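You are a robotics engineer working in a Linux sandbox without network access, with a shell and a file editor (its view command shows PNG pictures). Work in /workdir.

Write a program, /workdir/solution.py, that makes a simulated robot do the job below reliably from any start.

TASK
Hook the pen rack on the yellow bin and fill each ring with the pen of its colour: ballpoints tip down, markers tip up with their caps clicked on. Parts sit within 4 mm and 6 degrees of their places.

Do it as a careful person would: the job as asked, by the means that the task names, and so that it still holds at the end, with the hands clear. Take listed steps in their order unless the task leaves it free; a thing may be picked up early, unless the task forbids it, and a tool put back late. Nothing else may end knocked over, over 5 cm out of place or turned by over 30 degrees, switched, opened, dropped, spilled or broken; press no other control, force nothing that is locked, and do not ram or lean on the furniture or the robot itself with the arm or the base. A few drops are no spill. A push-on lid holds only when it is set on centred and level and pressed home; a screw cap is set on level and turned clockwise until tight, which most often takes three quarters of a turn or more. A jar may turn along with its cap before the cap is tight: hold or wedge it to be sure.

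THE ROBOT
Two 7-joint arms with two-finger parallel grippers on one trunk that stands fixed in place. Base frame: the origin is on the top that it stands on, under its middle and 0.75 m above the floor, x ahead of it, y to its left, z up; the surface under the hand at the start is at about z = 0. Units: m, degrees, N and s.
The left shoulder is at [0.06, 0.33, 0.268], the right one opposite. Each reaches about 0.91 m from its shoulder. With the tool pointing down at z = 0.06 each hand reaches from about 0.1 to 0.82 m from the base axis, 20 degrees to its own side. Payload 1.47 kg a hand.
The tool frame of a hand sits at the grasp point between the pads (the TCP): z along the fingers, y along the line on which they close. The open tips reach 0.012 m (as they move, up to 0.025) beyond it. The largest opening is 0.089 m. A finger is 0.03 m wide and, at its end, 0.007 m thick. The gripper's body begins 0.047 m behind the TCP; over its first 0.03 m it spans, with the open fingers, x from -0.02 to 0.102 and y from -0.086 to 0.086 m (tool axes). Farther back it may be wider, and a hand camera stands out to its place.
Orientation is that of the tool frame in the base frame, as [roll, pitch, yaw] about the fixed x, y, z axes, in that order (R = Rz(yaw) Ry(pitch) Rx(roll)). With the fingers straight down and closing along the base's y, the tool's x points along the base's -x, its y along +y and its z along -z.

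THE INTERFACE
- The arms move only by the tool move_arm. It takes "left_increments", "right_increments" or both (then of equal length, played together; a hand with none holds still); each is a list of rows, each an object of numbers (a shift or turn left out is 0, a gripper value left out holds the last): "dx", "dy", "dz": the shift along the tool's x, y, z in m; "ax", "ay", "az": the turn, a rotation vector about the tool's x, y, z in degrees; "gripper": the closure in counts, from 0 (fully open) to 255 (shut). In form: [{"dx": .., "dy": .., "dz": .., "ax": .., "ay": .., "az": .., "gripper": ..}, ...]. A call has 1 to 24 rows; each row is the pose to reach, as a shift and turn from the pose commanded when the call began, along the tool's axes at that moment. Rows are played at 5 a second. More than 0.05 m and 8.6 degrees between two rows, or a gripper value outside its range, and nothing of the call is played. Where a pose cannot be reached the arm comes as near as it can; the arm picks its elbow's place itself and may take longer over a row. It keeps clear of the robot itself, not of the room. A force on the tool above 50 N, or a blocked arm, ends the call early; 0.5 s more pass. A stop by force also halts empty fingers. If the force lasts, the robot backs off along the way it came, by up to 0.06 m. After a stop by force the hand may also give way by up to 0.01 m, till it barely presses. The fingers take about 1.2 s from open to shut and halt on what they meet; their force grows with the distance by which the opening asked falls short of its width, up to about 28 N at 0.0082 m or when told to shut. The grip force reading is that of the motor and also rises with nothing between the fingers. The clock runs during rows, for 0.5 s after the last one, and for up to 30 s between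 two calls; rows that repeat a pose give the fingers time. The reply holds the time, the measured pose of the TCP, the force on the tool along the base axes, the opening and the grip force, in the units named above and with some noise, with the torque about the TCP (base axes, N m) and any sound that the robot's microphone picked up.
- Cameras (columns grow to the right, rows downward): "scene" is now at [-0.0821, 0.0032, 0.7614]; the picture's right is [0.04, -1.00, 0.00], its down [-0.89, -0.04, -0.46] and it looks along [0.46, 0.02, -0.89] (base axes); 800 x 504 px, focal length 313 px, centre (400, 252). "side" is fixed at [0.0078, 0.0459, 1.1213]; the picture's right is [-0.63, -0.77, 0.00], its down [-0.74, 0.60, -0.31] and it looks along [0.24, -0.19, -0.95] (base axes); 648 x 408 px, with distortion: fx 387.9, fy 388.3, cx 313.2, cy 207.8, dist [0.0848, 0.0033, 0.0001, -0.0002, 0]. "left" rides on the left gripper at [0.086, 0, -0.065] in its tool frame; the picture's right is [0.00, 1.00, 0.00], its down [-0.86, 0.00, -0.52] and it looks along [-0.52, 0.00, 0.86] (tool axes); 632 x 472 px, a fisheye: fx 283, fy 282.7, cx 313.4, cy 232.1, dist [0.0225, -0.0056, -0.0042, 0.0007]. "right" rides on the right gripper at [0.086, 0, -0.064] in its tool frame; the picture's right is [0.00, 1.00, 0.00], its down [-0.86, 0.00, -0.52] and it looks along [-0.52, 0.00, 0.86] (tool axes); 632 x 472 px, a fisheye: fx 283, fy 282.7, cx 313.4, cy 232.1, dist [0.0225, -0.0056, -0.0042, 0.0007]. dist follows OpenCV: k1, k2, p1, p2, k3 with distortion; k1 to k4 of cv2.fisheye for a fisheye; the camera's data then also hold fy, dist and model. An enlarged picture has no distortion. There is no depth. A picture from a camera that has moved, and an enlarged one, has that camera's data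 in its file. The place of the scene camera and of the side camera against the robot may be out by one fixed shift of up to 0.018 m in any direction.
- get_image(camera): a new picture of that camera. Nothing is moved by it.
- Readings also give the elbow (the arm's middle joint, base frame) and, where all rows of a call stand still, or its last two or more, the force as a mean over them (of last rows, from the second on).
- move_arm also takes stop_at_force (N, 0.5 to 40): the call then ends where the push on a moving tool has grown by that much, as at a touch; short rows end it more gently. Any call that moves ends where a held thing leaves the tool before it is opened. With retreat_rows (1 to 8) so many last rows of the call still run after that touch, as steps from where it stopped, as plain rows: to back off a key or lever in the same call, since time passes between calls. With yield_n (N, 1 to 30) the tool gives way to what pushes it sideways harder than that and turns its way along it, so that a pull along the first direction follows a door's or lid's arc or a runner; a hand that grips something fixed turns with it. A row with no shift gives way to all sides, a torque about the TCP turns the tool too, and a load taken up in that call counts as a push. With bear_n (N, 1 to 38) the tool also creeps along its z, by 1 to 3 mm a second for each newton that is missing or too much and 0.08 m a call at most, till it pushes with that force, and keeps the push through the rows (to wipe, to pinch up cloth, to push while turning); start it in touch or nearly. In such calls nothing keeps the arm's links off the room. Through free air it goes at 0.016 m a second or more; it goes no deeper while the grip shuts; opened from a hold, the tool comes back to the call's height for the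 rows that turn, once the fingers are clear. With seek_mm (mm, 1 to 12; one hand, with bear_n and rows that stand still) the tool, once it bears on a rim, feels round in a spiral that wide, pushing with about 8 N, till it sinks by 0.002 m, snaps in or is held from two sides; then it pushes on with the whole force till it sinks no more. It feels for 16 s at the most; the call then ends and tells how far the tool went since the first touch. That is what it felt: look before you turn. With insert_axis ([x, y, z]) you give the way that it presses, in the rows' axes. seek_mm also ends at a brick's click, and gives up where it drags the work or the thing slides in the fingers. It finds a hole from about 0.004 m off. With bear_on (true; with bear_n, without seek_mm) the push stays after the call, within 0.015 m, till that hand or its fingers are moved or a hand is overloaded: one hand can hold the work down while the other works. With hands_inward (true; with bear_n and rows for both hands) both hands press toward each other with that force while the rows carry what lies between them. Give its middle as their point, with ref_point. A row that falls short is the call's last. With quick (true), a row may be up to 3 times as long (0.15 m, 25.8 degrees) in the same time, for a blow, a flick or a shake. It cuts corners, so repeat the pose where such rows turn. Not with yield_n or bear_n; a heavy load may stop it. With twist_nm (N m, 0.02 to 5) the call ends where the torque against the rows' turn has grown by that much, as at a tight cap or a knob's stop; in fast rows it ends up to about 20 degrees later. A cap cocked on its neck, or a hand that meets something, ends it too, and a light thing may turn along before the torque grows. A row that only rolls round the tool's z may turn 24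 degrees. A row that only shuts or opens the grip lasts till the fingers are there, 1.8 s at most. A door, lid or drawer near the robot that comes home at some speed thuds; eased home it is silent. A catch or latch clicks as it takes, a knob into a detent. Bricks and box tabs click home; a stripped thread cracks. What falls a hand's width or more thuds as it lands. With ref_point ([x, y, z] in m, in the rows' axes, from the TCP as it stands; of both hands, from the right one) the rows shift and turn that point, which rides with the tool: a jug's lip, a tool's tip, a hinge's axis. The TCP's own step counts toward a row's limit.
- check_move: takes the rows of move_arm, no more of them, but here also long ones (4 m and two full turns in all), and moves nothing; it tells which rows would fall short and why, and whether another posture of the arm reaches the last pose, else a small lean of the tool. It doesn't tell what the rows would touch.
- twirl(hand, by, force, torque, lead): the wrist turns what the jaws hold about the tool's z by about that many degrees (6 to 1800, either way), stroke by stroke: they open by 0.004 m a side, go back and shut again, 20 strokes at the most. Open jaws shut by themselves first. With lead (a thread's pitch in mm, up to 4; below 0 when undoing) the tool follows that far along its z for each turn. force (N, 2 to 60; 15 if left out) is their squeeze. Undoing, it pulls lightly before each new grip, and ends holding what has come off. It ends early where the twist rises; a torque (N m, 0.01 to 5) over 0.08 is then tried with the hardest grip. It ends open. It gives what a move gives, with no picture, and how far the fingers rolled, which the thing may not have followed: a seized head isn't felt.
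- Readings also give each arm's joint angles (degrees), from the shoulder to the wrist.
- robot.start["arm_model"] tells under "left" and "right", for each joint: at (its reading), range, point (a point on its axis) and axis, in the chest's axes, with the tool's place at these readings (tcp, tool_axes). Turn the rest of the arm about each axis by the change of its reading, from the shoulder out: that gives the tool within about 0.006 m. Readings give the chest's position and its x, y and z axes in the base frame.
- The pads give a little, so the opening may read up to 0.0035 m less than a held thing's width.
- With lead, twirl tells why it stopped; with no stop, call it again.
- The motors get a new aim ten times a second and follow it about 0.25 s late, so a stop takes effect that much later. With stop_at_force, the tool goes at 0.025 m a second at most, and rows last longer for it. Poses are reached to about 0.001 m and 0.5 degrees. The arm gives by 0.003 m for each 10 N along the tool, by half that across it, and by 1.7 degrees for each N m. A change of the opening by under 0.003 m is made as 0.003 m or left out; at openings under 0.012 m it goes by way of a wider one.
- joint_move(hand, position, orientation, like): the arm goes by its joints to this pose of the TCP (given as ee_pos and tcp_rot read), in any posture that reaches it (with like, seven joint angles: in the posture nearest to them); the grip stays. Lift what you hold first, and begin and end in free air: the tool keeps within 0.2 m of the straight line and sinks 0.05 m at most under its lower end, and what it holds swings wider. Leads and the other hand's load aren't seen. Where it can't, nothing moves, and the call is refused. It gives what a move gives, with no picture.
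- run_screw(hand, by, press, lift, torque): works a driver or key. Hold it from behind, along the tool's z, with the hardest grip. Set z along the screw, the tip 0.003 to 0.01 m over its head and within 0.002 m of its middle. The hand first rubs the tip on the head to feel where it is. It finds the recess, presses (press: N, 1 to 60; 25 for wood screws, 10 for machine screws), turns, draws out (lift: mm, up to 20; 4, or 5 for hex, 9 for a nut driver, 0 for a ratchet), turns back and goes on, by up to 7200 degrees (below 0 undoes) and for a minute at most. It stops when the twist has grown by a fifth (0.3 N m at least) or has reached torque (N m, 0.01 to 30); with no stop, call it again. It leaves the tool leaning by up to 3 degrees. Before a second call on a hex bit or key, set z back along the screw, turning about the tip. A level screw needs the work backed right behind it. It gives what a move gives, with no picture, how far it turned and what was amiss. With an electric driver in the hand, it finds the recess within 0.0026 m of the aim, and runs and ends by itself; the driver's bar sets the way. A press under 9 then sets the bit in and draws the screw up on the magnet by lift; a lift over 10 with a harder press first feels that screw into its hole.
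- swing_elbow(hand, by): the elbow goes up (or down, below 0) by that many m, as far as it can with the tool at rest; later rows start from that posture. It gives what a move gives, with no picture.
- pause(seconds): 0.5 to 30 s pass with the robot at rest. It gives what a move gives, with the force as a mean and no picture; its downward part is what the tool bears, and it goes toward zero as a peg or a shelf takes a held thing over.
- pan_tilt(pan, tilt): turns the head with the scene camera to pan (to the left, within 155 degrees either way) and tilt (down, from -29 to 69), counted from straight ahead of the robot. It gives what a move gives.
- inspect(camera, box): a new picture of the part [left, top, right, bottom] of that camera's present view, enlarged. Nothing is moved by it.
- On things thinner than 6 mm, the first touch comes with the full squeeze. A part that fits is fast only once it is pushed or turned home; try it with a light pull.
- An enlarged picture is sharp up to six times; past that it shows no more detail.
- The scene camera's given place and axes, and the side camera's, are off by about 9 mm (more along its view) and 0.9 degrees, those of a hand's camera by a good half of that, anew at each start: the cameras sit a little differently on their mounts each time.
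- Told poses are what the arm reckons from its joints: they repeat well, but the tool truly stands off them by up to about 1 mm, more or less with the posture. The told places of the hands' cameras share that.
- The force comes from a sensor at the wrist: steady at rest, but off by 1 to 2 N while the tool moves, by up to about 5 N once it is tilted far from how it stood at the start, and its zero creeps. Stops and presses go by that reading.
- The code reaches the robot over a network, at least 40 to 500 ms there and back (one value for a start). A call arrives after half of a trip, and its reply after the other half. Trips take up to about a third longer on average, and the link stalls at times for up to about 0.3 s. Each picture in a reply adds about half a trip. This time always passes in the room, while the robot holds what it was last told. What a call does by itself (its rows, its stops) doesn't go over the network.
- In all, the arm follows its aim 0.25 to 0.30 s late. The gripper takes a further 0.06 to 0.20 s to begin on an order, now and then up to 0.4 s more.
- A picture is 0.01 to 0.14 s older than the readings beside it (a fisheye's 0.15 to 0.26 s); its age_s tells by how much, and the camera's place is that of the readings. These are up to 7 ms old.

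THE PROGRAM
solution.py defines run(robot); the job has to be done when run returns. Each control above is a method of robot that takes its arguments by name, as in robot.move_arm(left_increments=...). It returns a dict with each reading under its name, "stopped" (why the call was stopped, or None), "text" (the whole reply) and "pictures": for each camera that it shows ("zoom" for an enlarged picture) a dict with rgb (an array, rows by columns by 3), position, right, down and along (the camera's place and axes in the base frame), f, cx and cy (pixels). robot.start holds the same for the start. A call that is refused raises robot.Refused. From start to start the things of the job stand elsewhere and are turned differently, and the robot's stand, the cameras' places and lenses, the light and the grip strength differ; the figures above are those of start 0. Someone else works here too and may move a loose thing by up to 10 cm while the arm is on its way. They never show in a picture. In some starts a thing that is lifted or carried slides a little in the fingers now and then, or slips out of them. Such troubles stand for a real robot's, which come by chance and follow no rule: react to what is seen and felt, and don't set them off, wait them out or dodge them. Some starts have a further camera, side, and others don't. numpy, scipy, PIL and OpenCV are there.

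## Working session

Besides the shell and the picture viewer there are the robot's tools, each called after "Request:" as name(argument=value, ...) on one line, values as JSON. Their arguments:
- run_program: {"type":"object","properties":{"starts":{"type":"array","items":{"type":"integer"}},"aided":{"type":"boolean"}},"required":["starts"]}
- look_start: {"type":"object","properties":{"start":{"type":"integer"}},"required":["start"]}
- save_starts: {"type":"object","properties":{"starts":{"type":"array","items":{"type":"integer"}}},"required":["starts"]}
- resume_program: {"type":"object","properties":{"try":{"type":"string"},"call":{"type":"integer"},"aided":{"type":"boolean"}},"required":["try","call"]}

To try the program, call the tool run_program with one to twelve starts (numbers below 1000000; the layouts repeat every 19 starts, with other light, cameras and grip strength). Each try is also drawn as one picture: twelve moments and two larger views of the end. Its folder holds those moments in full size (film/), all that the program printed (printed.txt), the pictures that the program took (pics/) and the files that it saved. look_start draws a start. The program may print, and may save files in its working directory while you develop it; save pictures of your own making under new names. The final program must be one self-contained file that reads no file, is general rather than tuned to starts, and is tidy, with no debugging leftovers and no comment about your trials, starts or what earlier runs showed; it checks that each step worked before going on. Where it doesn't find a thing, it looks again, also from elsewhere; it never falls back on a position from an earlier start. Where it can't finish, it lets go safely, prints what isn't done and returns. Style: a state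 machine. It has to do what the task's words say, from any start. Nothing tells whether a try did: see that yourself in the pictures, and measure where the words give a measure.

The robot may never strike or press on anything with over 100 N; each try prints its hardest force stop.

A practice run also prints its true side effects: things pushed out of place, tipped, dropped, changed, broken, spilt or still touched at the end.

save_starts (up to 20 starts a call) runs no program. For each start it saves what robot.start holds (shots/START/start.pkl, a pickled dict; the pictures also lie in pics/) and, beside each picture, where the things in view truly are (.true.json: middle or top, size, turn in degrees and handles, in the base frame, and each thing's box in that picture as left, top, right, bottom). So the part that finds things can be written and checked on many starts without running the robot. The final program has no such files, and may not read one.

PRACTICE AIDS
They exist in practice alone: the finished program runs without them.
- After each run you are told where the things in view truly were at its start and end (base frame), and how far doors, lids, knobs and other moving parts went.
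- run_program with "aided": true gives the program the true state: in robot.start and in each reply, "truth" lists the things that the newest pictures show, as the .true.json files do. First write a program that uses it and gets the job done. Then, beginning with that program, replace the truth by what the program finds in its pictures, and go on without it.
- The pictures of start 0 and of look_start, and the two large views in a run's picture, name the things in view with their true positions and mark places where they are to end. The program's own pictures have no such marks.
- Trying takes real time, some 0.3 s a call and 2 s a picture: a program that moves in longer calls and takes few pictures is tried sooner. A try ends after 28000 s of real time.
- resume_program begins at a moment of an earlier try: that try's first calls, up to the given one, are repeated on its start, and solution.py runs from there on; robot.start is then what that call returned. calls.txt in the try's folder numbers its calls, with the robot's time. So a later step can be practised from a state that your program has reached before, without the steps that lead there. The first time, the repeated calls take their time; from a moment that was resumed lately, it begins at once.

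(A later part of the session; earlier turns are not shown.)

```bash
cd /workdir; cat src/f_things.py src/g_table.py
```

```text
# ---------------------------------------------------------------- the things of the job

# Each paint's hue, and the saturations from which it begins to count and counts in full.
HUES = {"red": (2, 0.35, 0.7), "orange": (33, 0.3, 0.6), "yellow": (55, 0.6, 1.0), "green": (112, 0.15, 0.3),
        "teal": (180, 0.42, 0.65), "blue": (-140, 0.25, 0.5), "purple": (-89, 0.15, 0.35)}
PAINTS = [*HUES, "white", "black"]

# How a thing looks when it rests on the table. `rest` is its pose in a level frame on the table. `wanted` and
# `unwanted` are groups of (point in that frame, paint); the first wanted point is the one that is searched for.
Pattern = namedtuple("Pattern", "rest wanted unwanted")


def circle(middle, radius, count):
    return np.array([np.r_[middle + radius * heading(angle), heading(angle + 90)] for angle in np.arange(count) * 360 / count])


def polyline(corners, spacing):
    return strokes(list(zip(corners, corners[1:])), spacing)


class Bin:
    """Origin on the table under its middle, x toward its low front."""
    name = "bin"
    middle = np.array([0, 0, 0.055])
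    rounding = 0
    rims = [[(0.117, -0.076, 0.055), (0.117, 0.076, 0.055)], [(0.114, 0.079, 0.058), (0.083, 0.079, 0.11), (-0.1, 0.079, 0.11)],
            [(-0.119, 0.076, 0.107), (-0.119, -0.076, 0.107)], [(-0.1, -0.079, 0.11), (0.083, -0.079, 0.11), (0.114, -0.079, 0.058)]]
    foot = [(0.088, -0.073, 0), (0.088, 0.073, 0), (-0.101, 0.073, 0), (-0.101, -0.073, 0), (0.088, -0.073, 0)]
    boxes = [((-0.119, -0.08, 0.09), (-0.098, 0.08, 0.11)), ((-0.103, -0.076, 0), (-0.098, 0.076, 0.09)), ((0.088, -0.079, 0), (0.118, 0.079, 0.056)),
             ((-0.103, -0.075, 0), (0.105, -0.07, 0.09)), ((-0.103, 0.07, 0), (0.105, 0.075, 0.09)),
             ((-0.103, -0.081, 0.09), (0.092, -0.07, 0.11)), ((-0.103, 0.07, 0.09), (0.092, 0.081, 0.11))]

    def __init__(self):
        self.walls = [(polyline(rim, 0.003), polyline(self.foot[side:side + 2], 0.003)) for side, rim in enumerate(self.rims)]
        rim = np.vstack([rim[::7, :3] for rim, _ in self.walls])
        inside = [((0.03, 0, 0.1), "yellow")] + [(point * [0.93, 0.88, 1], "yellow") for point in rim]
        self.patterns = [Pattern(np.eye(4), [inside], [[(point * [1.1, 1.15, 1], "yellow") for point in rim]])]

    def outline(self, eye):
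        """Of each wall, the rim or the foot: whichever stands out against the table."""
        return np.vstack([foot if np.cross(foot[0, 3:], rim[len(rim) // 2, :3] - foot[0, :3]) @ (eye - foot[0, :3]) > 0 else rim
                          for rim, foot in self.walls])


class Rack:
    """Origin on its plate under the middle of its tab, x toward the ballpoints' row."""
    name = "rack"
    middle = np.array([-0.0095, 0, 0])
    rounding = 0
    width = 0.0075
    height = 0.046
    depth = 0.042
    seat = pose([-0.0555, 0, 0.114])
    holes = {colour: np.array([row, (place - 1.5) * 0.035, 0.0]) for row, colours in
             ((-0.0303, "black orange purple teal"), (0.0303, "red white blue clear")) for place, colour in enumerate(colours.split())}
    boxes = [((-0.068, -0.083, -0.046), (0.049, 0.083, 0.0)), ((-0.004, -0.023, 0), (0.004, 0.023, 0.03))]
    balls = np.array([(x, y, -0.022, 0.026) for x in (-0.048, -0.01, 0.028) for y in (-0.062, -0.021, 0.021, 0.062)])

    def __init__(self):
        radii = {colour: (0.0091, 0.0158) if hole[0] < 0 else (0.006, 0.0128) for colour, hole in self.holes.items()}
        self.edges = np.vstack([circle(self.holes[colour], radius, 24) for colour in radii for radius in radii[colour]])
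        top = UP * self.height
        rings = {colour: [(point, colour) for point in circle(self.holes[colour] + top, np.mean(radii[colour]), 6)[:, :3]] for colour in radii}
        wanted = [rings["red"] + rings["orange"], rings["teal"] + rings["blue"] + rings["purple"], rings["black"] + rings["white"]]
        self.patterns = [Pattern(pose(top), wanted, [[(self.holes[colour] * [0, 1, 0] + top, colour) for colour in ("red", "teal", "orange", "blue")]])]

    def outline(self, eye):
        return self.edges


class Round:
    """A pen or a cap. Origin at the end that goes down, x along it.

    `profile` lists (place, radius) along it, `stripes` (end, paint) and `clip` is a line beside it, all in mm."""

    def __init__(self, name, profile, stripes, clip=None):
        self.name, self.profile = name, np.array(profile) / 1000
        self.length, self.radius = self.profile[-1, 0], self.profile[:, 1].max()
        self.middle = np.array([self.length / 2, 0, 0])
        self.width = 2 * self.radius_at(self.length / 2)
        self.marks = np.array([0] + [end for end, _ in stripes]) / 1000
        self.stripes = [[((place, 0, 0), paint) for place in np.linspace(start + 0.004, end - 0.004, max(2, round((end - start) / 0.01)))]
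                        for start, end, (_, paint) in zip(self.marks, self.marks[1:], stripes) if paint]
        self.boxes, self.rounding = [((0.003, 0, 0), (self.length - 0.003, 0, 0))], self.radius + 0.0005
        places = np.linspace(self.radius, self.length - self.radius, math.ceil(self.length / self.radius / 1.3))
        self.balls = np.array([(place, 0, 0, self.radius) for place in places])
        lines = [[(*one, 0), (*other, 0)] for one, other in zip(self.profile, self.profile[1:]) if other[0] - one[0] > 0.003]
        self.sides = strokes(lines + ([] if clip is None else [np.array(clip) / 1000]), 0.002)
        self.patterns = [self.resting(pose(UP * self.radius), 0.007)]

    def radius_at(self, place):
        return np.interp(place, *self.profile.T)

    def resting(self, rest, beyond):
        """Its stripes' paints have to be there, and to stop at both flanks and both ends."""
        wanted = [[(carry(rest, point), paint) for point, paint in stripe] for stripe in self.stripes]
        unwanted = [[(point + [0, side * (self.radius + 0.007), 0], paint) for stripe in wanted for point, paint in stripe] for side in (-1, 1)]
        unwanted.append([(carry(rest, (place, 0, 0)) + [way * steps * beyond, 0, 0], stripe[0][1]) for steps in (1, 1.5, 2)
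                         for place, way, stripe in ((0, -1, wanted[0]), (self.length, 1, wanted[-1]))])
        wanted.sort(key=lambda stripe: (stripe[0][1] == "white" and self.name != "white", -len(stripe)))
        return Pattern(rest, wanted, unwanted)

    def outline(self, eye):
        distance = np.linalg.norm(eye[1:])
        toward = np.r_[0, eye[1:]] / distance
        aside = np.cross([1, 0, 0], toward)
        edges = []
        for side in (-aside, aside):
            radii = self.sides[:, 1:2]
            points = self.sides[:, :1] * [1, 0, 0] + radii * side / np.sqrt(np.maximum(0.1, 1 - (radii / distance) ** 2))
            edges.append(np.c_[points, self.sides[:, 3:4] * [1, 0, 0] + self.sides[:, 4:5] * side])
        for mark in self.marks:
            end_on = (mark == 0 and eye[0] < 0) or (mark == self.marks[-1] and eye[0] > self.length)
            facing, angles = -toward if end_on else toward, np.linspace(-0.9, 0.9, 9)[:, None]
            points = [mark, 0, 0] + self.radius_at(mark) * (np.cos(angles) * facing + np.sin(angles) * aside)
            edges.append(np.c_[points, np.cos(angles) * aside - np.sin(angles) * facing])
        return np.vstack(edges)


def make_things():
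    barrel = [(0, 7.0), (2, 7.5), (18, 7.5), (18.1, 8.5), (102, 8.5)]
    capped = barrel + [(102.1, 8.75), (136, 8.75), (144, 7.5)]
    bare = barrel + [(102.1, 6.5), (118, 6.5), (128, 3.5), (128.1, 2.4), (136, 1.2)]
    slim = [(0, 1.3), (16, 4.5), (16.1, 5.2), (50, 5.2), (50.1, 4.75), (130, 4.75), (130.1, 2.75), (139, 2.75)]
    clip = [(88, 8, 0), (124, 8, 0)]
    things = [Rack(),
              Round("black", capped, [(19, "black"), (62, "white"), (144, "black")]),
              Round("teal", capped, [(82, "teal"), (102, "white"), (144, "teal")]),
              *[Round(colour, bare, [(82, colour), (128, "white")]) for colour in ("orange", "purple")],
              *[Round(f"{colour} cap", [(0, 8.75), (34, 8.75), (42, 7.5)], [(42, colour)]) for colour in ("orange", "purple")],
              Round("red", slim, [(66, "red"), (88, "white"), (139, "red")], clip),
              Round("white", slim, [(130, "white"), (139, "green")], clip),
              Round("blue", slim, [(66, "blue"), (88, "white"), (139, "blue")], clip),
              Round("clear", slim, [(16, None), (50, "black"), (139, "white")], clip)]
    for cap in things[5:7]:
        cap.patterns.insert(0, cap.resting(pose([0, 0, 0], turn("y", -90)), 0.014))
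    return {thing.name: thing for thing in [Bin(), *things]}


# ---------------------------------------------------------------- finding things by their paint

CELL = 0.002
MAP_CORNER = np.array([-0.4, -1.0, 0.006])
MAP_SIZE = (700, 1000)
Sighting = namedtuple("Sighting", "worth match grain pose")


def ramp(values, low, high):
    return np.clip((values - low) / (high - low), 0, 1)


def paints_in(colours, lighter):
    """How much of each paint there is in logarithmic colours that are so much lighter than what lies around them."""
    red, green, blue = np.moveaxis(colours, -1, 0)
    warm, leafy = red - (green + blue) / 2, (green - blue) * 0.866
    hues, saturation = np.degrees(np.arctan2(leafy, warm)), np.hypot(warm, leafy)
    shares = [ramp(saturation, weak, strong) * ramp(np.abs(wrap(hues - hue)), 17, 11) for hue, weak, strong in HUES.values()]
    return np.array(shares + [ramp(lighter, 0.03, 0.25) * ramp(saturation, 0.5, 0.3), ramp(lighter, -0.2, -0.5) * ramp(saturation, 0.5, 0.3)])


class PaintMap:
    """The paints that a picture shows, laid out on the table."""

    def __init__(self, picture):
        self.picture, self.eye = picture, picture.eye
        points = MAP_CORNER + CELL * np.moveaxis(np.mgrid[:MAP_SIZE[0], :MAP_SIZE[1], :1][..., 0], 0, -1)
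        colours = picture.sample(points)
        light = colours.mean(axis=2)
        around = cv2.medianBlur(((light - 2.5) * 80).clip(0, 255).astype(np.uint8), 31) / np.float32(80) + 2.5
        shown = np.kron(picture.shows(points[2::5, 2::5]), np.ones((5, 5), bool)) & picture.frames(points)
        shown[[0, -1]], shown[:, [0, -1]] = False, False
        self.paints = paints_in(colours, light - around) * shown

    def grain(self, point):
        """The length on the table that one pixel covers there."""
        return ((point - self.eye) ** 2).sum(axis=-1) / self.eye[2] / self.picture.focal[0]

    def stretch(self, heights):
        """How much farther from the camera a point at this height appears on the map."""
        return (self.eye[2] - MAP_CORNER[2]) / np.maximum(0.01, self.eye[2] - heights)

    def share(self, places, ways, group):
        """How much of a group's paints is there, for patterns at these places and ways (complex numbers)."""
        points = np.array([point for point, _ in group], np.float32)
        seen = (places[:, None] + ways[:, None] * (points[:, 0] + 1j * points[:, 1]) - complex(*self.eye[:2])) * self.stretch(points[:, 2])
        cells = (seen + complex(*(self.eye - MAP_CORNER)[:2])) / CELL + (0.5 + 0.5j)
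        rows, columns = cells.real.astype(np.int32).clip(0, MAP_SIZE[0] - 1), cells.imag.astype(np.int32).clip(0, MAP_SIZE[1] - 1)
        return self.paints[[PAINTS.index(paint) for _, paint in group], rows, columns].mean(axis=1)

    def matches(self, pattern):
        """Places, ways and matches at which the pattern fits at all."""
        first, paint = pattern.wanted[0][0]
        cells = np.argwhere(self.paints[PAINTS.index(paint)] > 0.5)
        cells = cells[np.random.default_rng(0).permutation(len(cells))[:6000]]
        firsts = (self.eye[:2] + (MAP_CORNER[:2] + cells * CELL - self.eye[:2]) / self.stretch(first[2])) @ [1, 1j]
        ways = np.tile(np.exp(1j * np.radians(np.arange(0, 360, 4))), len(cells)).astype(np.complex64)
        places = (np.repeat(firsts, 90) - ways * complex(*first[:2])).astype(np.complex64)
        promising = self.share(places, ways, pattern.wanted[0][::math.ceil(len(pattern.wanted[0]) / 5)]) > 0.45
        places, ways = places[promising], ways[promising]
        matches = np.ones(len(places))
        for group in pattern.wanted:
            matches *= ((self.share(places, ways, group) + 0.1) / 1.1) ** (1 / len(pattern.wanted))
            places, ways, matches = (values[matches > 0.4] for values in (places, ways, matches))
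        return places, ways, matches - np.max([self.share(places, ways, group) for group in pattern.unwanted], axis=0)

    def search(self, thing):
        """Where the thing may rest: the best few matches of its patterns, each worth less if seen from afar."""
        sightings = []
        for pattern in thing.patterns:
            places, ways, matches = self.matches(pattern)
            middles = places + ways * complex(*carry(pattern.rest, thing.middle)[:2])
            for _ in range(3):
                if matches.max(initial=0) < 0.35:
                    break
                best = matches.argmax()
                found = level_pose(places[best].real, places[best].imag, 0, np.angle(ways[best], deg=True)) @ pattern.rest
                grain = self.grain(carry(found, thing.middle))
                sightings.append(Sighting(matches[best] * (1.1 - min(0.9, 80 * grain)), matches[best], grain, found))
                matches[np.abs(middles - middles[best]) < 0.04] = 0
        return sorted(sightings, key=lambda sighting: -sighting.worth)


# ---------------------------------------------------------------- what is known of the table

SPOTS = np.moveaxis(np.mgrid[-0.2:0.9:0.05, -0.9:0.95:0.05, :1][..., 0], 0, -1)


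def tall_points(pictures):
    """Points on things that stand above the clutter, found where the rays to a feature in two pictures meet."""
    features, points = [], [np.zeros((0, 3))]
    for picture in pictures:
        keys, traits = cv2.SIFT_create(3000, contrastThreshold=0.012).detectAndCompute(cv2.cvtColor(picture.data["rgb"], cv2.COLOR_RGB2GRAY), None)
        if len(keys) > 10:
            features.append((picture, picture.rays(np.array([key.pt for key in keys])), units(np.sqrt(traits))))
    for (one, rays, traits), (other, other_rays, other_traits) in itertools.combinations(features, 2):
        base, likeness = other.eye - one.eye, traits @ other_traits.T
        likeness[np.abs(units(np.cross(rays, base)) @ other_rays.T) > 0.012] = 0
        best = likeness.argmax(axis=1)
        runner_up, first = np.partition(likeness, -2, axis=1)[:, -2:].T
        across = np.cross(rays, other_rays[best])
        parallax = np.linalg.norm(across, axis=1) + 1e-9
        lengths = (np.cross(base, other_rays[best]) * across).sum(axis=1) / parallax ** 2
        met = one.eye + rays * lengths[:, None]
        good = (likeness.argmax(axis=0)[best] == np.arange(len(best))) & (first > 0.88) & (1 - first < 0.55 * (1 - runner_up))
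        good &= (parallax > 0.06) & (lengths > 0.15) & (met[:, 2] > CLUTTER_HEIGHT) & (met[:, 2] < UNSEEN_HEIGHT + 0.03)
        points.append(met[good][one.shows(met[good]) & other.shows(met[good])])
    points = np.unique(np.round(np.vstack(points) / 0.01), axis=0) * 0.01
    return points[(np.linalg.norm(points[:, None] - points, axis=2) < 0.04).sum(axis=1) > 4]


def lies_on(points, thing, place, margin):
    return np.min([distance_to_box(points, solid) for solid in solids_of(thing, place)], axis=0) < margin


class Table:
    """Where the pictures have shown things to rest, and which parts of the table they have not shown well."""

    def __init__(self, things):
        self.things = things
        self.sightings = {name: [] for name in things}
        self.doubted = {name: [] for name in things}
        self.unseen = np.ones(SPOTS.shape[:2])

    def middle(self, name, sighting):
        return carry(sighting.pose, self.things[name].middle)

    def note(self, picture, names):
        """Search a picture for things; older sightings that it should have confirmed count less. Gives the new ones."""
        paint_map = PaintMap(picture)
        self.unseen[picture.shows(SPOTS) & (paint_map.grain(SPOTS) < 0.0025)] *= 0.3
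        fresh = {name: paint_map.search(self.things[name]) for name in names}
        for name in names:
            for index, old in enumerate(self.sightings[name]):
                middle = self.middle(name, old)
                if picture.shows(middle[None])[0] and paint_map.grain(middle) < old.grain:
                    self.sightings[name][index] = old._replace(worth=old.worth * 0.7)
            self.sightings[name] += fresh[name]
        return fresh

    def doubts(self, name, sighting):
        return sum(np.linalg.norm(point - self.middle(name, sighting)) < 0.04 for point in self.doubted[name])

    def worth(self, name, sighting):
        return sighting.worth * 0.6 ** self.doubts(name, sighting)

    def best(self, name, least):
        sightings = [sighting for sighting in self.sightings[name] if self.worth(name, sighting) >= least]
        return max(sightings, key=lambda sighting: self.worth(name, sighting), default=None)

    def doubt(self, name, sighting):
        self.doubted[name].append(self.middle(name, sighting))

    def vacate(self, thing, place):
        """Whatever else was seen where this thing lay was a mistake."""
        for name, sightings in self.sightings.items():
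            self.sightings[name] = [sighting for sighting in sightings
                                    if name != thing.name and not lies_on(self.middle(name, sighting), thing, place, 0.015)]

    def forget(self, name):
        self.sightings[name], self.doubted[name] = [], []
        self.unseen[:] = 1

    def next_to_see(self, focus):
        """The spot near the focus that has been seen least."""
        need = gaussian_filter(self.unseen, 1.5) * self.unseen * np.exp(-(np.linalg.norm(SPOTS - focus * [1, 1, 0], axis=2) / 0.4) ** 2)
        spot = SPOTS[np.unravel_index(need.argmax(), need.shape)]
        self.unseen[np.linalg.norm(SPOTS - spot, axis=2) < 0.12] *= 0.3
        return spot
```

```bash
cd /workdir; cat src/h_moves.py exp/harness.py
```

```text
# ---------------------------------------------------------------- grips, and the paths that they take

# `tool` is the tool's pose in the thing's frame; grips of one `kind` hold the thing alike.
Grip = namedtuple("Grip", "kind tool cost")
OPEN_WIDER = 0.016
RELEASE_WIDER = 0.006
TIP_GAP = 0.0008
HOVER = 0.008
CAP_SEAT = 0.102
RAKE_OPENING = 0.03
RAKE_LENGTH = 0.04


def is_cap(thing):
    return thing.name.endswith("cap")


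def is_upright(place):
    return place[2, 0] > 0.7


def side_grip(thing, lean, roll):
    """Across a thing that lies on the table, the camera toward its upper end and the tips just off the table."""
    axes = turn("x", roll) @ fingers_down(0, lean)
    lean, roll = math.radians(lean), math.radians(roll)
    corner = 0.011 * abs(math.sin(lean)) + 0.004 * (1 - math.cos(lean)) + (thing.radius + OPEN_WIDER / 2 + 0.007) * abs(math.sin(roll))
    depth = (thing.radius - TIP_GAP - corner) / -axes[2, 2]
    place = 0.025 if is_cap(thing) else 0.081 if thing.radius > 0.007 else 0.067
    return pose([place, 0, 0] + axes[:, 2] * (depth - fingertip_reach(thing.width)), axes)


def grips_for(thing, rest):
    if thing.name == "rack":
        return [Grip(yaw, pose([0, 0, 0.035], fingers_down(yaw)), 0) for yaw in (90, -90)]
    if is_upright(rest):
        pads = inverse(standing((0, 0, 0), 0)) @ pose([0, 0, 0.031])
        return [Grip(lean, pads @ pose((0, 0, 0), fingers_down(yaw, lean)) @ pose([0, 0, -0.016]), abs(lean) / 8)
                for lean in (0, 12, -12) for yaw in range(0, 360, 15)]
    rolls = (0, 4, -4, 9, -9) if thing.radius > 0.007 else (0, 4, -4)
    return [Grip(lean, side_grip(thing, lean, roll), (lean / 25) ** 2 * 0.6 + abs(roll) / 12) for lean in (0, 12, 22) for roll in rolls]


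def pick_path(tool):
    """From the pose that looks at a thing down to the tool's pose on it."""
    level = pose(tool[:3, 3], fingers_down(bearing(tool[:3, 0])))
    return [shifted(level, UP * 0.13), shifted(tool, UP * 0.06), tool]


def hook_path(seat, held):
    """The rack's poses from behind the bin to its seat, as poses of the tool."""
    return [seat @ pose(shift) @ inverse(held) for shift in ((-0.16, 0, 0.075), (-0.07, 0, 0.07), (0.006, 0, 0.065), (0, 0, 0))]


def ring_path(hole, azimuth, held):
    """The tool's poses: looking at the rack, on to above the ring, just over it, with the pen home, and drawn back."""
    stops = ((0.11, 0.04), (0.03, 0.038), (0, 0.036), (0, HOVER), (0, -Rack.depth), (0.04, -0.035))
    return [standing(hole + out * heading(azimuth) + up * UP, azimuth) @ inverse(held) for out, up in stops]


def rake_paths(thing, rest):
    """Ways to draw a lying pen sideways with the fingers' edges, where it is too near something to be gripped."""
    paths = []
    for side, askew, lean in itertools.product((90, -90), (0, 12, -12, 24, -24), (10, 15, 20)):
        away = bearing(rest[:3, 0]) + side
        axes, slant = fingers_down(away + askew, lean), math.radians(lean)
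        behind = thing.radius + 0.018 + (RAKE_OPENING / 2 + 0.007) * abs(math.sin(math.radians(askew)))
        height = 0.011 * math.sin(slant) + 0.004 * (1 - math.cos(slant)) + TIP_GAP
        tips = carry(rest, thing.middle) * [1, 1, 0] - behind * heading(away) + height * UP
        start = pose(tips - axes[:, 2] * fingertip_reach(RAKE_OPENING), axes)
        end = shifted(start, RAKE_LENGTH * heading(away))
        paths.append([shifted(start, UP * 0.14), shifted(start, UP * 0.06), start, end, shifted(end, UP * 0.12)])
    return paths


def cap_path(marker, azimuth, held):
    """The tool's poses: high over a standing marker, just over its nib, and with the cap home."""
    return [standing(carry(marker, (place, 0, 0)), azimuth) @ inverse(held) for place in (0.2, 0.15, CAP_SEAT)]


def in_pads(planned, reached, rest):
    """The thing's pose in the tool's frame once the pads have centred it and squared it up."""
    miss = inverse(planned) @ reached
    pitch = Rotation.from_matrix(miss[:3, :3]).as_rotvec(degrees=True)[1]
    return inverse(planned @ pose(miss[:3, 3] * [1, 0, 1], turn("y", pitch))) @ rest


# ================================================================ development harness
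import pickle


def trace(*a):
    print(*a)


class Logged:
    def __init__(self, robot):
        self._r = robot
        self.Refused = robot.Refused
        self.start = robot.start
        self.file = open("log.pkl", "wb")
        self.n = 0
        self.dump("start", {}, robot.start)

    def dump(self, name, args, reply):
        r = dict(reply)
        r["pictures"] = {k: dict(p, rgb=cv2.imencode(".jpg", p["rgb"], [cv2.IMWRITE_JPEG_QUALITY, 98, cv2.IMWRITE_JPEG_SAMPLING_FACTOR, cv2.IMWRITE_JPEG_SAMPLING_FACTOR_444])[1]) for k, p in reply.get("pictures", {}).items()}
        pickle.dump((name, args, r), self.file)
        self.file.flush()

    def __getattr__(self, name):
        def call(**args):
            try:
                reply = getattr(self._r, name)(**args)
            except self.Refused as e:
                self.dump(name, args, {"refused": str(e)})
                raise
            self.n += 1
            self.dump(name, args, reply)
            return reply
        return call
```

```bash
cd /workdir; cat src/i_job.py
```

```text
# ---------------------------------------------------------------- the job

Transfer = namedtuple("Transfer", "cost hand grip posture")
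SURE = 0.65
MOST_SETBACKS = 7
MOST_LOOKS = 9
HAND_CHANGE_COST = 0.5
SET_DOWN_COST = 20


class Job:
    """The state machine. Each state is a method that does one step, checks it and returns the next state."""

    def __init__(self, robot):
        self.body = Body(robot)
        self.planner, self.eyes = Planner(self.body), Eyes(self.body)
        self.things = make_things()
        self.table = Table(self.things)
        self.todo, self.undone = [name for name in self.things if name != "bin"], []
        self.bin = self.rack = self.focus = None
        self.placed = {}  # poses in the rack's frame
        self.away = set(HANDS)  # the arms that are not parked
        self.free_spots = []
        # The present step: who takes what, from where, how it is held (in the tool's frame) and from which side it goes home.
        self.hand = self.thing = self.sighting = self.rest = self.grip = self.held = self.azimuth = None
        self.setbacks = self.looks = 0

    def run(self):
        state = self.survey
        while state:
            try:
                trace("STATE", self, state)
                state = state()
            except Trouble as trouble:
                self.setbacks += 1
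                print(f"{self.thing.name if self.thing else 'survey'}: {trouble}")
                state = self.recover if self.setbacks < 2 * MOST_SETBACKS else self.report

    # ------------------------------------------------------------ what is where

    def furnish(self):
        """Tell the planner what stands in the way."""
        places = {name: self.rack @ place for name, place in self.placed.items()}
        if self.bin is not None:
            places["bin"] = self.bin
        for name in self.todo[1:]:
            sighting = self.table.best(name, SURE)
            if sighting and (self.rest is None or not lies_on(self.table.middle(name, sighting), self.thing, self.rest, 0.015)):
                places[name] = sighting.pose
        self.planner.solids = [solid for name, place in places.items() for solid in solids_of(self.things[name], place)]
        self.planner.load = NO_BALLS if self.held is None else carry_balls(self.held, self.thing.balls)

    def showing(self, picture, name):
        """The picture, knowing which other things may hide this one."""
        places = {other: self.rack @ place for other, place in self.placed.items()}
        if self.held is not None:
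            places[self.thing.name] = self.body.pose(self.hand) @ self.held
        return picture.behind(np.vstack([NO_BALLS] + [carry_balls(place, self.things[other].balls) for other, place in places.items() if other != name]))

    def find_bin(self, pictures):
        """Search the pictures for the bin; its outline tells its front from its back."""
        thing = self.things["bin"]
        sightings = sorted((sighting for picture in pictures for sighting in PaintMap(picture).search(thing)), key=lambda sighting: -sighting.worth)
        fits = [fit(pictures, thing.outline, sighting.pose @ level_pose(0, 0, 0, yaw), (0.02, 0.02, 0, 0, 0, 6), 0.04, sharpness=0.0006)
                for sighting in sightings[:3] for yaw in (0, 180)]
        place, found = max(fits, key=lambda result: result[1], default=(None, 0))
        trace("bin", place, found)
        if found < 0.8:
            raise Trouble("the bin is not to be seen")
        self.bin = place

    def fit_bin(self, pictures):
        place, found = fit(pictures, self.things["bin"].outline, self.bin, (0.01, 0.01, 0, 0, 0, 3), 0.02, sharpness=0.0005)
        trace("bin", place, found)
        if found < 0.8:
            self.find_bin(pictures)
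        else:
            self.bin = place

    def fit_rack(self, picture, doubt):
        place, found = fit([self.showing(picture, "rack")], self.things["rack"].outline, self.rack, (doubt, doubt, 0, 0, 0, 400 * doubt), 2 * doubt)
        trace("rack", place, found)
        if found < 0.6:
            raise Trouble("the rack is not where it was")
        self.rack, self.bin = place, place @ inverse(Rack.seat)

    def fit_hold(self, picture):
        """Measure how the thing lies in the fingers; gives whether that has changed much."""
        self.check_hold()
        tool = self.body.pose(self.hand)
        pads = inverse(self.held) @ pose([0, 0, 0.018])
        place, found = fit([self.showing(picture, self.thing.name)], self.thing.outline, tool @ self.held, (0.005, 0.0005, 0.003, 0.4, 3, 0.4), 0.01, pads)
        distance, angle = gap(tool @ self.held @ pads, place @ pads)
        trace("hold", inverse(self.held @ pads) @ inverse(tool) @ place @ pads, found)
        if found > 0.5:
            self.held = inverse(tool) @ place
        return found > 0.5 and (distance > 0.005 or angle > 5)

    def check_hold(self):
        if abs(self.body.opening(self.hand) - self.thing.width + 0.001) > 0.003:
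            raise Trouble("it is not in the fingers")

    def held_pose(self):
        return self.body.pose(self.hand) @ self.held

    def home(self):
        """Where the present thing belongs."""
        if self.thing.name == "rack":
            return self.bin @ Rack.seat
        if is_cap(self.thing):
            return self.marker() @ pose([CAP_SEAT, 0, 0])
        return standing(self.hole() - UP * Rack.depth, self.azimuth)

    def hole(self):
        return carry(self.rack, Rack.holes[self.thing.name])

    def marker(self):
        return self.rack @ self.placed[self.thing.name.split()[0]]

    # ------------------------------------------------------------ planning

    def path_home(self, azimuth, held):
        if self.thing.name == "rack":
            return hook_path(self.home(), held)
        return cap_path(self.marker(), azimuth, held) if is_cap(self.thing) else ring_path(self.hole(), azimuth, held)

    def deliveries(self, hand, held):
        """Plans to take the thing home if it is held so; each one's choice is its azimuth."""
        azimuths = [0] if self.thing.name == "rack" else bearing(self.rack[:3, 0]) + np.arange(0, 360, 15)
        paths = np.array([self.path_home(azimuth, held) for azimuth in azimuths])
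        roomy = np.flatnonzero(self.planner.room_for(paths[:, :len(paths[0]) * 2 // 3], carry_balls(held, self.thing.balls)) > 0)
        plans = self.planner.plans(hand, paths[roomy], gripper_balls(self.thing.width + RELEASE_WIDER)) if len(roomy) else []
        return [plan._replace(choice=azimuths[roomy[plan.choice]]) for plan in plans]

    def best_transfer(self, rest):
        """The hand and grip that take the thing from its rest to its home most easily."""
        grips, transfers = grips_for(self.thing, rest), []
        for hand in HANDS:
            onward = {}
            for plan in self.planner.plans(hand, [pick_path(rest @ grip.tool) for grip in grips], gripper_balls(self.thing.width + OPEN_WIDER)):
                grip = grips[plan.choice]
                if grip.kind not in onward:
                    onward[grip.kind] = min((way.cost for way in self.deliveries(hand, inverse(grip.tool))), default=SET_DOWN_COST)
                transfers.append(Transfer(plan.cost + grip.cost + onward[grip.kind] + HAND_CHANGE_COST * (hand != self.hand), hand, grip, plan.posture))
        return min(transfers, key=lambda transfer: transfer.cost, default=None)

    def park(self, hand):
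        if hand in self.away:
            self.planner.travel(hand, self.planner.parked[hand])
            self.away.remove(hand)

    def move(self, hand, posture):
        """Swing one arm to a posture, the other one being out of the way."""
        self.park(HANDS[hand == "left"])
        self.hand = hand
        self.away.add(hand)
        self.planner.travel(hand, posture)

    def look_from(self, poses, hands=HANDS):
        """A picture from whichever of the tool's poses is easiest to reach, if any is."""
        self.furnish()
        plans = [plan for hand in hands for plan in self.planner.plans(hand, [[tool] for tool in poses], self.planner.carried(hand))]
        if not plans:
            return None
        plan = min(plans, key=lambda plan: plan.cost + 2 * HAND_CHANGE_COST * (plan.hand != self.hand))
        self.move(plan.hand, plan.posture)
        return self.showing(self.eyes.look(plan.hand), None)

    def settle(self, target):
        """Glide to the target, and take up what the held thing's lower end still lacks."""
        self.body.go(self.hand, target, rest=1)
        lack = (target @ self.held)[:3, 3] - self.held_pose()[:3, 3]
        self.body.go(self.hand, shifted(target, lack), rest=1)

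    # ------------------------------------------------------------ states

    def survey(self):
        """Park the arms, and look the table over with the head and then with the nearer hand."""
        head = Picture(self.body.views["scene"])
        self.focus = head.eye - head.frame[:3, 2] * head.eye[2] / head.frame[2, 2]
        for hand, side in zip(HANDS, (1, -1)):
            shoulder = self.body.chains[hand].shoulder * [1, 1, 0]
            azimuth = side * np.clip(side * bearing(shoulder - self.focus) % 360, 80, 135)
            poses = [[pose(shoulder + 0.36 * heading(azimuth) + 0.42 * UP, fingers_down(azimuth + yaw))] for yaw in (0, 90, 180, 270)]
            self.planner.parked[hand] = self.planner.plans(hand, poses, gripper_balls(FULL_OPENING))[0].posture
        hands = sorted(HANDS, key=lambda hand: -np.linalg.norm(self.body.chains[hand].shoulder - self.focus))
        for hand in hands:
            calibrated = self.eyes.calibrate(hand, self.body.robot.start["pictures"][hand])
            self.park(hand)
            if not calibrated:
                self.eyes.calibrate(hand, self.eyes.look(hand).data)
        self.table.note(self.eyes.look("scene"), self.things)
        return self.sweep

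    def sweep(self):
        """Pass a camera along the near side of the bin, to find the bin and whatever stands tall behind it."""
        sighting = self.table.best("bin", 0.3)
        if sighting:
            self.focus = sighting.pose[:3, 3]
        self.hand = min(HANDS, key=lambda hand: np.linalg.norm(self.body.chains[hand].shoulder - self.focus))
        out, pictures = bearing(self.focus), []
        for aside in (-0.15, -0.05, 0.05, 0.15):
            picture = self.look_from([pose(self.focus - 0.13 * heading(out) + aside * heading(out + 90) + 0.36 * UP, fingers_down(out + 180, 10))])
            if picture:
                pictures.append(picture)
                self.table.note(picture, self.things)
        self.find_bin(pictures)
        tall = tall_points(pictures)
        tall = tall[~lies_on(tall, self.things["bin"], self.bin, 0.04)]
        rack = self.table.best("rack", 0.4)
        if rack:
            tall = tall[~lies_on(tall, self.things["rack"], rack.pose, 0.03)]
        self.focus = self.planner.seen_around = self.bin[:3, 3]
        self.planner.tall = cKDTree(tall[:, :2]) if len(tall) else None
        return self.choose

    def choose(self):
        """Turn to the next thing, leaving out those that have nothing to go on."""
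        self.thing = self.rest = None
        self.setbacks = self.looks = 0
        while self.todo and ("rack" in self.undone or self.todo[0].split()[0] in self.undone):
            self.undone.append(self.todo.pop(0))
        if not self.todo:
            return self.finish
        self.thing, self.focus = self.things[self.todo[0]], self.bin[:3, 3]
        return self.find

    def find(self):
        """Take the best sighting of the thing; without a good one, look from elsewhere and ask for less."""
        self.rest = None
        self.sighting = self.table.best(self.thing.name, SURE - 0.04 * self.looks)
        if self.sighting:
            return self.approach
        if self.looks >= MOST_LOOKS:
            print(f"{self.thing.name}: not found")
            return self.give_up
        self.looks += 1
        spot = self.table.next_to_see(self.focus)
        trace("look at", spot)
        picture = self.look_from([pose(spot + 0.33 * UP, fingers_down(yaw, -12)) for yaw in range(0, 360, 45)])
        if picture:
            self.table.note(picture, self.todo)
        return self.find

    def approach(self):
        """Bring the hand that suits best over the sighting."""
        self.rest = self.sighting.pose
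        self.furnish()
        transfer = self.best_transfer(self.rest)
        trace("sighting", self.sighting, transfer)
        if transfer is None:
            self.table.doubt(self.thing.name, self.sighting)
            return self.find
        self.grip = transfer.grip
        self.move(transfer.hand, transfer.posture)
        return self.examine

    def examine(self):
        """Make sure from close by that it is the thing, and measure how it rests."""
        name, picture = self.thing.name, self.showing(self.eyes.look(self.hand), None)
        middle = self.table.middle(name, self.sighting)
        near = [sighting for sighting in self.table.note(picture, self.todo)[name] if np.linalg.norm(self.table.middle(name, sighting) - middle) < 0.04]
        found = 0
        if near:
            pivot = inverse(near[0].pose) @ pose(self.table.middle(name, near[0]))
            doubts = (0.006, 0.006, 0, 0, 0, 0 if is_upright(near[0].pose) else 4)
            self.rest, found = fit([picture], self.thing.outline, near[0].pose, doubts, 0.012, pivot)
            trace("rest", self.rest, found, near[0])
        if not near or min(found, near[0].match) < 0.6 - 0.08 * self.table.doubts(name, self.sighting):
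            self.table.doubt(name, self.sighting)
            self.focus = middle
            return self.find
        self.furnish()
        grips = [grip for grip in grips_for(self.thing, self.rest) if grip.kind == self.grip.kind]
        paths = [[self.body.aims[self.hand]] + pick_path(self.rest @ grip.tool) for grip in grips]
        plans = self.planner.plans(self.hand, paths, gripper_balls(self.thing.width + OPEN_WIDER), tries=1) if grips else []
        if not plans or np.linalg.norm(carry(self.rest, self.thing.middle) - middle) > 0.03:
            self.table.sightings[name].append(near[0]._replace(worth=1.1, pose=self.rest))
            self.setbacks += 1
            return self.find if self.setbacks < MOST_SETBACKS else self.give_up
        self.grip = grips[min(plans, key=lambda plan: plan.cost + grips[plan.choice].cost).choice]
        return self.grasp

    def grasp(self):
        """Come down gently, shut the fingers on the thing and lift it."""
        body, hand = self.body, self.hand
        _, above, tool = pick_path(self.rest @ self.grip.tool)
        body.go(hand, above, opening=self.thing.width + OPEN_WIDER)
        on_table = self.thing.name != "rack" and not is_upright(self.rest)
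        body.go(hand, shifted(tool, UP * 0.005 * on_table), stride=0.005, stop_at_force=6)
        if on_table:
            body.glide(hand, shifted(tool, -UP * 0.005), stride=0.002, stop_at_force=3)
            touch = body.pose(hand)[2, 3] - tool[2, 3]
            trace("touch", touch)
            if touch > 0.0025:
                raise Trouble("the fingers came down on something")
            tool = shifted(tool, UP * (touch + TIP_GAP + 0.0005))
            body.go(hand, tool, rest=1)
        body.set_opening(hand, 0)
        self.check_hold()
        self.held = in_pads(tool, body.pose(hand), shifted(self.rest, tool[:3, 3] - (self.rest @ self.grip.tool)[:3, 3] - UP * 0.0005 * on_table))
        self.table.vacate(self.thing, self.rest)
        self.free_spots.append(self.rest)
        body.go(hand, shifted(tool, UP * 0.13), stride=0.02)
        self.check_hold()
        return self.bring

    def bring(self):
        """Carry the thing to where the camera sees its home."""
        self.furnish()
        plans = self.deliveries(self.hand, self.held)
        trace("deliveries", plans[:3])
        if not plans:
            self.setbacks += 1
            return self.set_down
        self.azimuth = plans[0].choice
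        self.move(self.hand, plans[0].posture)
        self.check_hold()
        return self.hook if self.thing.name == "rack" else self.press if is_cap(self.thing) else self.insert

    def hook(self):
        """Lower the rack into the bin, draw it against the back wall and let it down over the rim."""
        body, hand = self.body, self.hand
        pictures = []
        for stops in ((), (1, 2)):
            for stop in stops:
                body.go(hand, self.path_home(0, self.held)[stop])
            picture = self.eyes.look(hand)
            self.fit_hold(picture)
            pictures.append(self.showing(picture, "bin"))
            self.fit_bin(pictures)
        seat = self.home() @ pose([0, (0, 0.002, -0.002, 0.004, -0.004)[self.setbacks % 5], 0])
        back = -0.002 - 0.0005 * self.setbacks
        over, inside, drawn, eased, down = (seat @ pose([along, 0, up]) @ inverse(self.held) for along, up in
                                            ((0.006, 0.06), (0.006, 0.012), (back, 0.012), (back + 0.001, 0.012), (back + 0.001, -0.004)))
        self.settle(over)
        body.go(hand, shifted(inside, body.aims[hand][:3, 3] - over[:3, 3]), stride=0.005, stop_at_force=5)
        body.go(hand, drawn, stride=0.003, rest=1)
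        body.go(hand, eased, rest=1)
        body.glide(hand, down, stride=0.003, stop_at_force=5)
        self.check_hold()
        trace("height", self.held_pose()[2, 3] - seat[2, 3])
        if self.held_pose()[2, 3] - seat[2, 3] > 0.0025:
            raise Trouble("it did not go down on the bin")
        self.rack = seat @ pose([back, 0, 0])
        return self.let_go

    def insert(self):
        """Line the pen up over its ring and lower it; if it lands on the rim, feel for the hole."""
        body, hand = self.body, self.hand
        picture = self.eyes.look(hand)
        self.fit_rack(picture, 0.008)
        if self.fit_hold(picture):
            self.setbacks += 1
            return self.bring
        for stop in (1, 2):
            body.go(hand, self.path_home(self.azimuth, self.held)[stop])
        picture = self.eyes.look(hand, around=np.vstack([carry(self.held_pose(), self.thing.balls[:, :3]), self.hole() + circle(np.zeros(3), 0.05, 8)[:, :3]]))
        self.fit_rack(picture, 0.003)
        self.fit_hold(picture)
        self.settle(shifted(self.path_home(self.azimuth, self.held)[2], -UP * 0.003))
        body.glide(hand, shifted(body.aims[hand], -UP * (Rack.depth + HOVER + 0.002)), stride=0.003, stop_at_force=4)
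        trace("depth", self.hole() - self.held_pose()[:3, 3])
        if self.hole()[2] - self.held_pose()[2, 3] < Rack.depth - 0.006:
            self.check_hold()
            body.play(hand, [{}] * 2, bear_n=4, seek_mm=4, insert_axis=(-body.pose(hand)[2, :3]).tolist())
            body.aims[hand] = body.pose(hand)
            trace("depth after seek", self.hole() - self.held_pose()[:3, 3])
        self.check_hold()
        if self.hole()[2] - self.held_pose()[2, 3] < Rack.depth - 0.006:
            raise Trouble("it did not go into its ring")
        return self.let_go

    def press(self):
        """Line the cap up over its marker's nib and press it home."""
        body, hand = self.body, self.hand
        marker = self.things[self.thing.name.split()[0]]
        for stop, doubt in ((0, 0.008), (1, 0.003)):
            body.go(hand, self.path_home(self.azimuth, self.held)[stop])
            picture = self.eyes.look(hand, around=carry(self.marker(), [(x, y, z) for x in (0.04, 0.19) for y in (-0.05, 0.05) for z in (-0.05, 0.05)]) if stop else None)
            self.fit_rack(picture, doubt)
            self.fit_hold(picture)
            place, found = fit([self.showing(picture, marker.name)], marker.outline, self.marker(), (0, 0.0007, 0.0007, 0, 2, 2), 0.008, pose([0.035, 0, 0]))
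            trace("marker", place, found, carry(place, (0.136, 0, 0)))
            if found < 0.5:
                raise Trouble("its marker is not to be seen")
            self.placed[marker.name] = inverse(self.rack) @ place
        nib = carry(self.marker(), (marker.length, 0, 0))
        self.settle(standing(nib + UP * 0.004, self.azimuth) @ inverse(self.held))
        home = standing(self.home()[:3, 3] - UP * 0.01, self.azimuth) @ inverse(self.held)
        reply = body.glide(hand, home, stride=0.002, stop_at_force=28)
        trace("pressed", self.held_pose()[:3, 3] - self.home()[:3, 3], reply["text"])
        return self.let_go

    def let_go(self):
        """Open the fingers a little and draw them off."""
        body, hand = self.body, self.hand
        body.rise(hand, 0.0005)
        body.set_opening(hand, self.thing.width + RELEASE_WIDER)
        held, self.held = self.held, None
        if abs(body.pose(hand)[2, 2]) > 0.7:
            body.rise(hand, 0.09)
        else:
            start = body.aims[hand]
            for back, up in ((0.04, 0.004), (0.11, 0.06)):
                body.go(hand, shifted(start, back * heading(self.azimuth) + up * UP))
        return self.check

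    def check(self):
        """See that the thing sits where it belongs."""
        picture = self.eyes.look(self.hand)
        self.rack_seen = self.fit_rack(picture, 0.008) if self.thing.name != "rack" else None
        if self.thing.name == "rack":
            self.fit_bin([picture.behind(carry_balls(self.rack, Rack.balls))])
            place, found = fit([picture], self.thing.outline, self.home(), (0.005, 0.005, 0.005, 1, 1, 3), 0.01)
            self.rack = level_pose(*place[:2, 3], Rack.seat[2, 3], bearing(place[:3, 0]))
        else:
            doubts = (0.004, 0.002, 0.002, 0, 2, 2)
            place, found = fit([self.showing(picture, self.thing.name)], self.thing.outline, self.home(), doubts, 0.008, pose([0.035, 0, 0]))
        trace("check", inverse(self.home()) @ place, found)
        if found < 0.5 or gap(self.home(), place)[0] > 0.006:
            raise Trouble("it is not in its place")
        self.placed[self.todo.pop(0)] = np.eye(4) if self.thing.name == "rack" else inverse(self.rack) @ self.home()
        return self.choose

    def recover(self):
        """Rise clear, and go on from what is in the fingers."""
        body, hand = self.body, self.hand
        if self.thing is None:
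            return self.report if self.setbacks >= 3 else self.finish if not self.todo else self.survey
        if self.held is None or body.opening(hand) < self.thing.width - 0.004:
            self.focus = body.pose(hand)[:3, 3]
            if self.held is not None:
                self.held = None
                self.table.forget(self.thing.name)
                self.looks = 0
            body.set_opening(hand, self.thing.width + OPEN_WIDER)
        if body.pose(hand)[2, 3] < 0.3:
            body.rise(hand, max(0.065, 0.16 - body.pose(hand)[2, 3]), stride=0.015)
        if self.setbacks >= MOST_SETBACKS:
            return self.give_up if self.held is None else self.set_down
        return self.find if self.held is None else self.bring

    def set_down(self):
        """Lay the thing down where something lay before, if possible so that it can be taken home from there."""
        raise NotImplementedError

    def give_up(self):
        self.undone.append(self.todo.pop(0))
        return self.choose

    def finish(self):
        self.furnish()
        for hand in HANDS:
            self.park(hand)
        return self.report

    def report(self):
        left = self.undone + self.todo
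        print(f"Not done: {', '.join(left)}." if left else "The rack is on the bin and all pens are in it.")


def run(robot):
    Job(robot).run()
```

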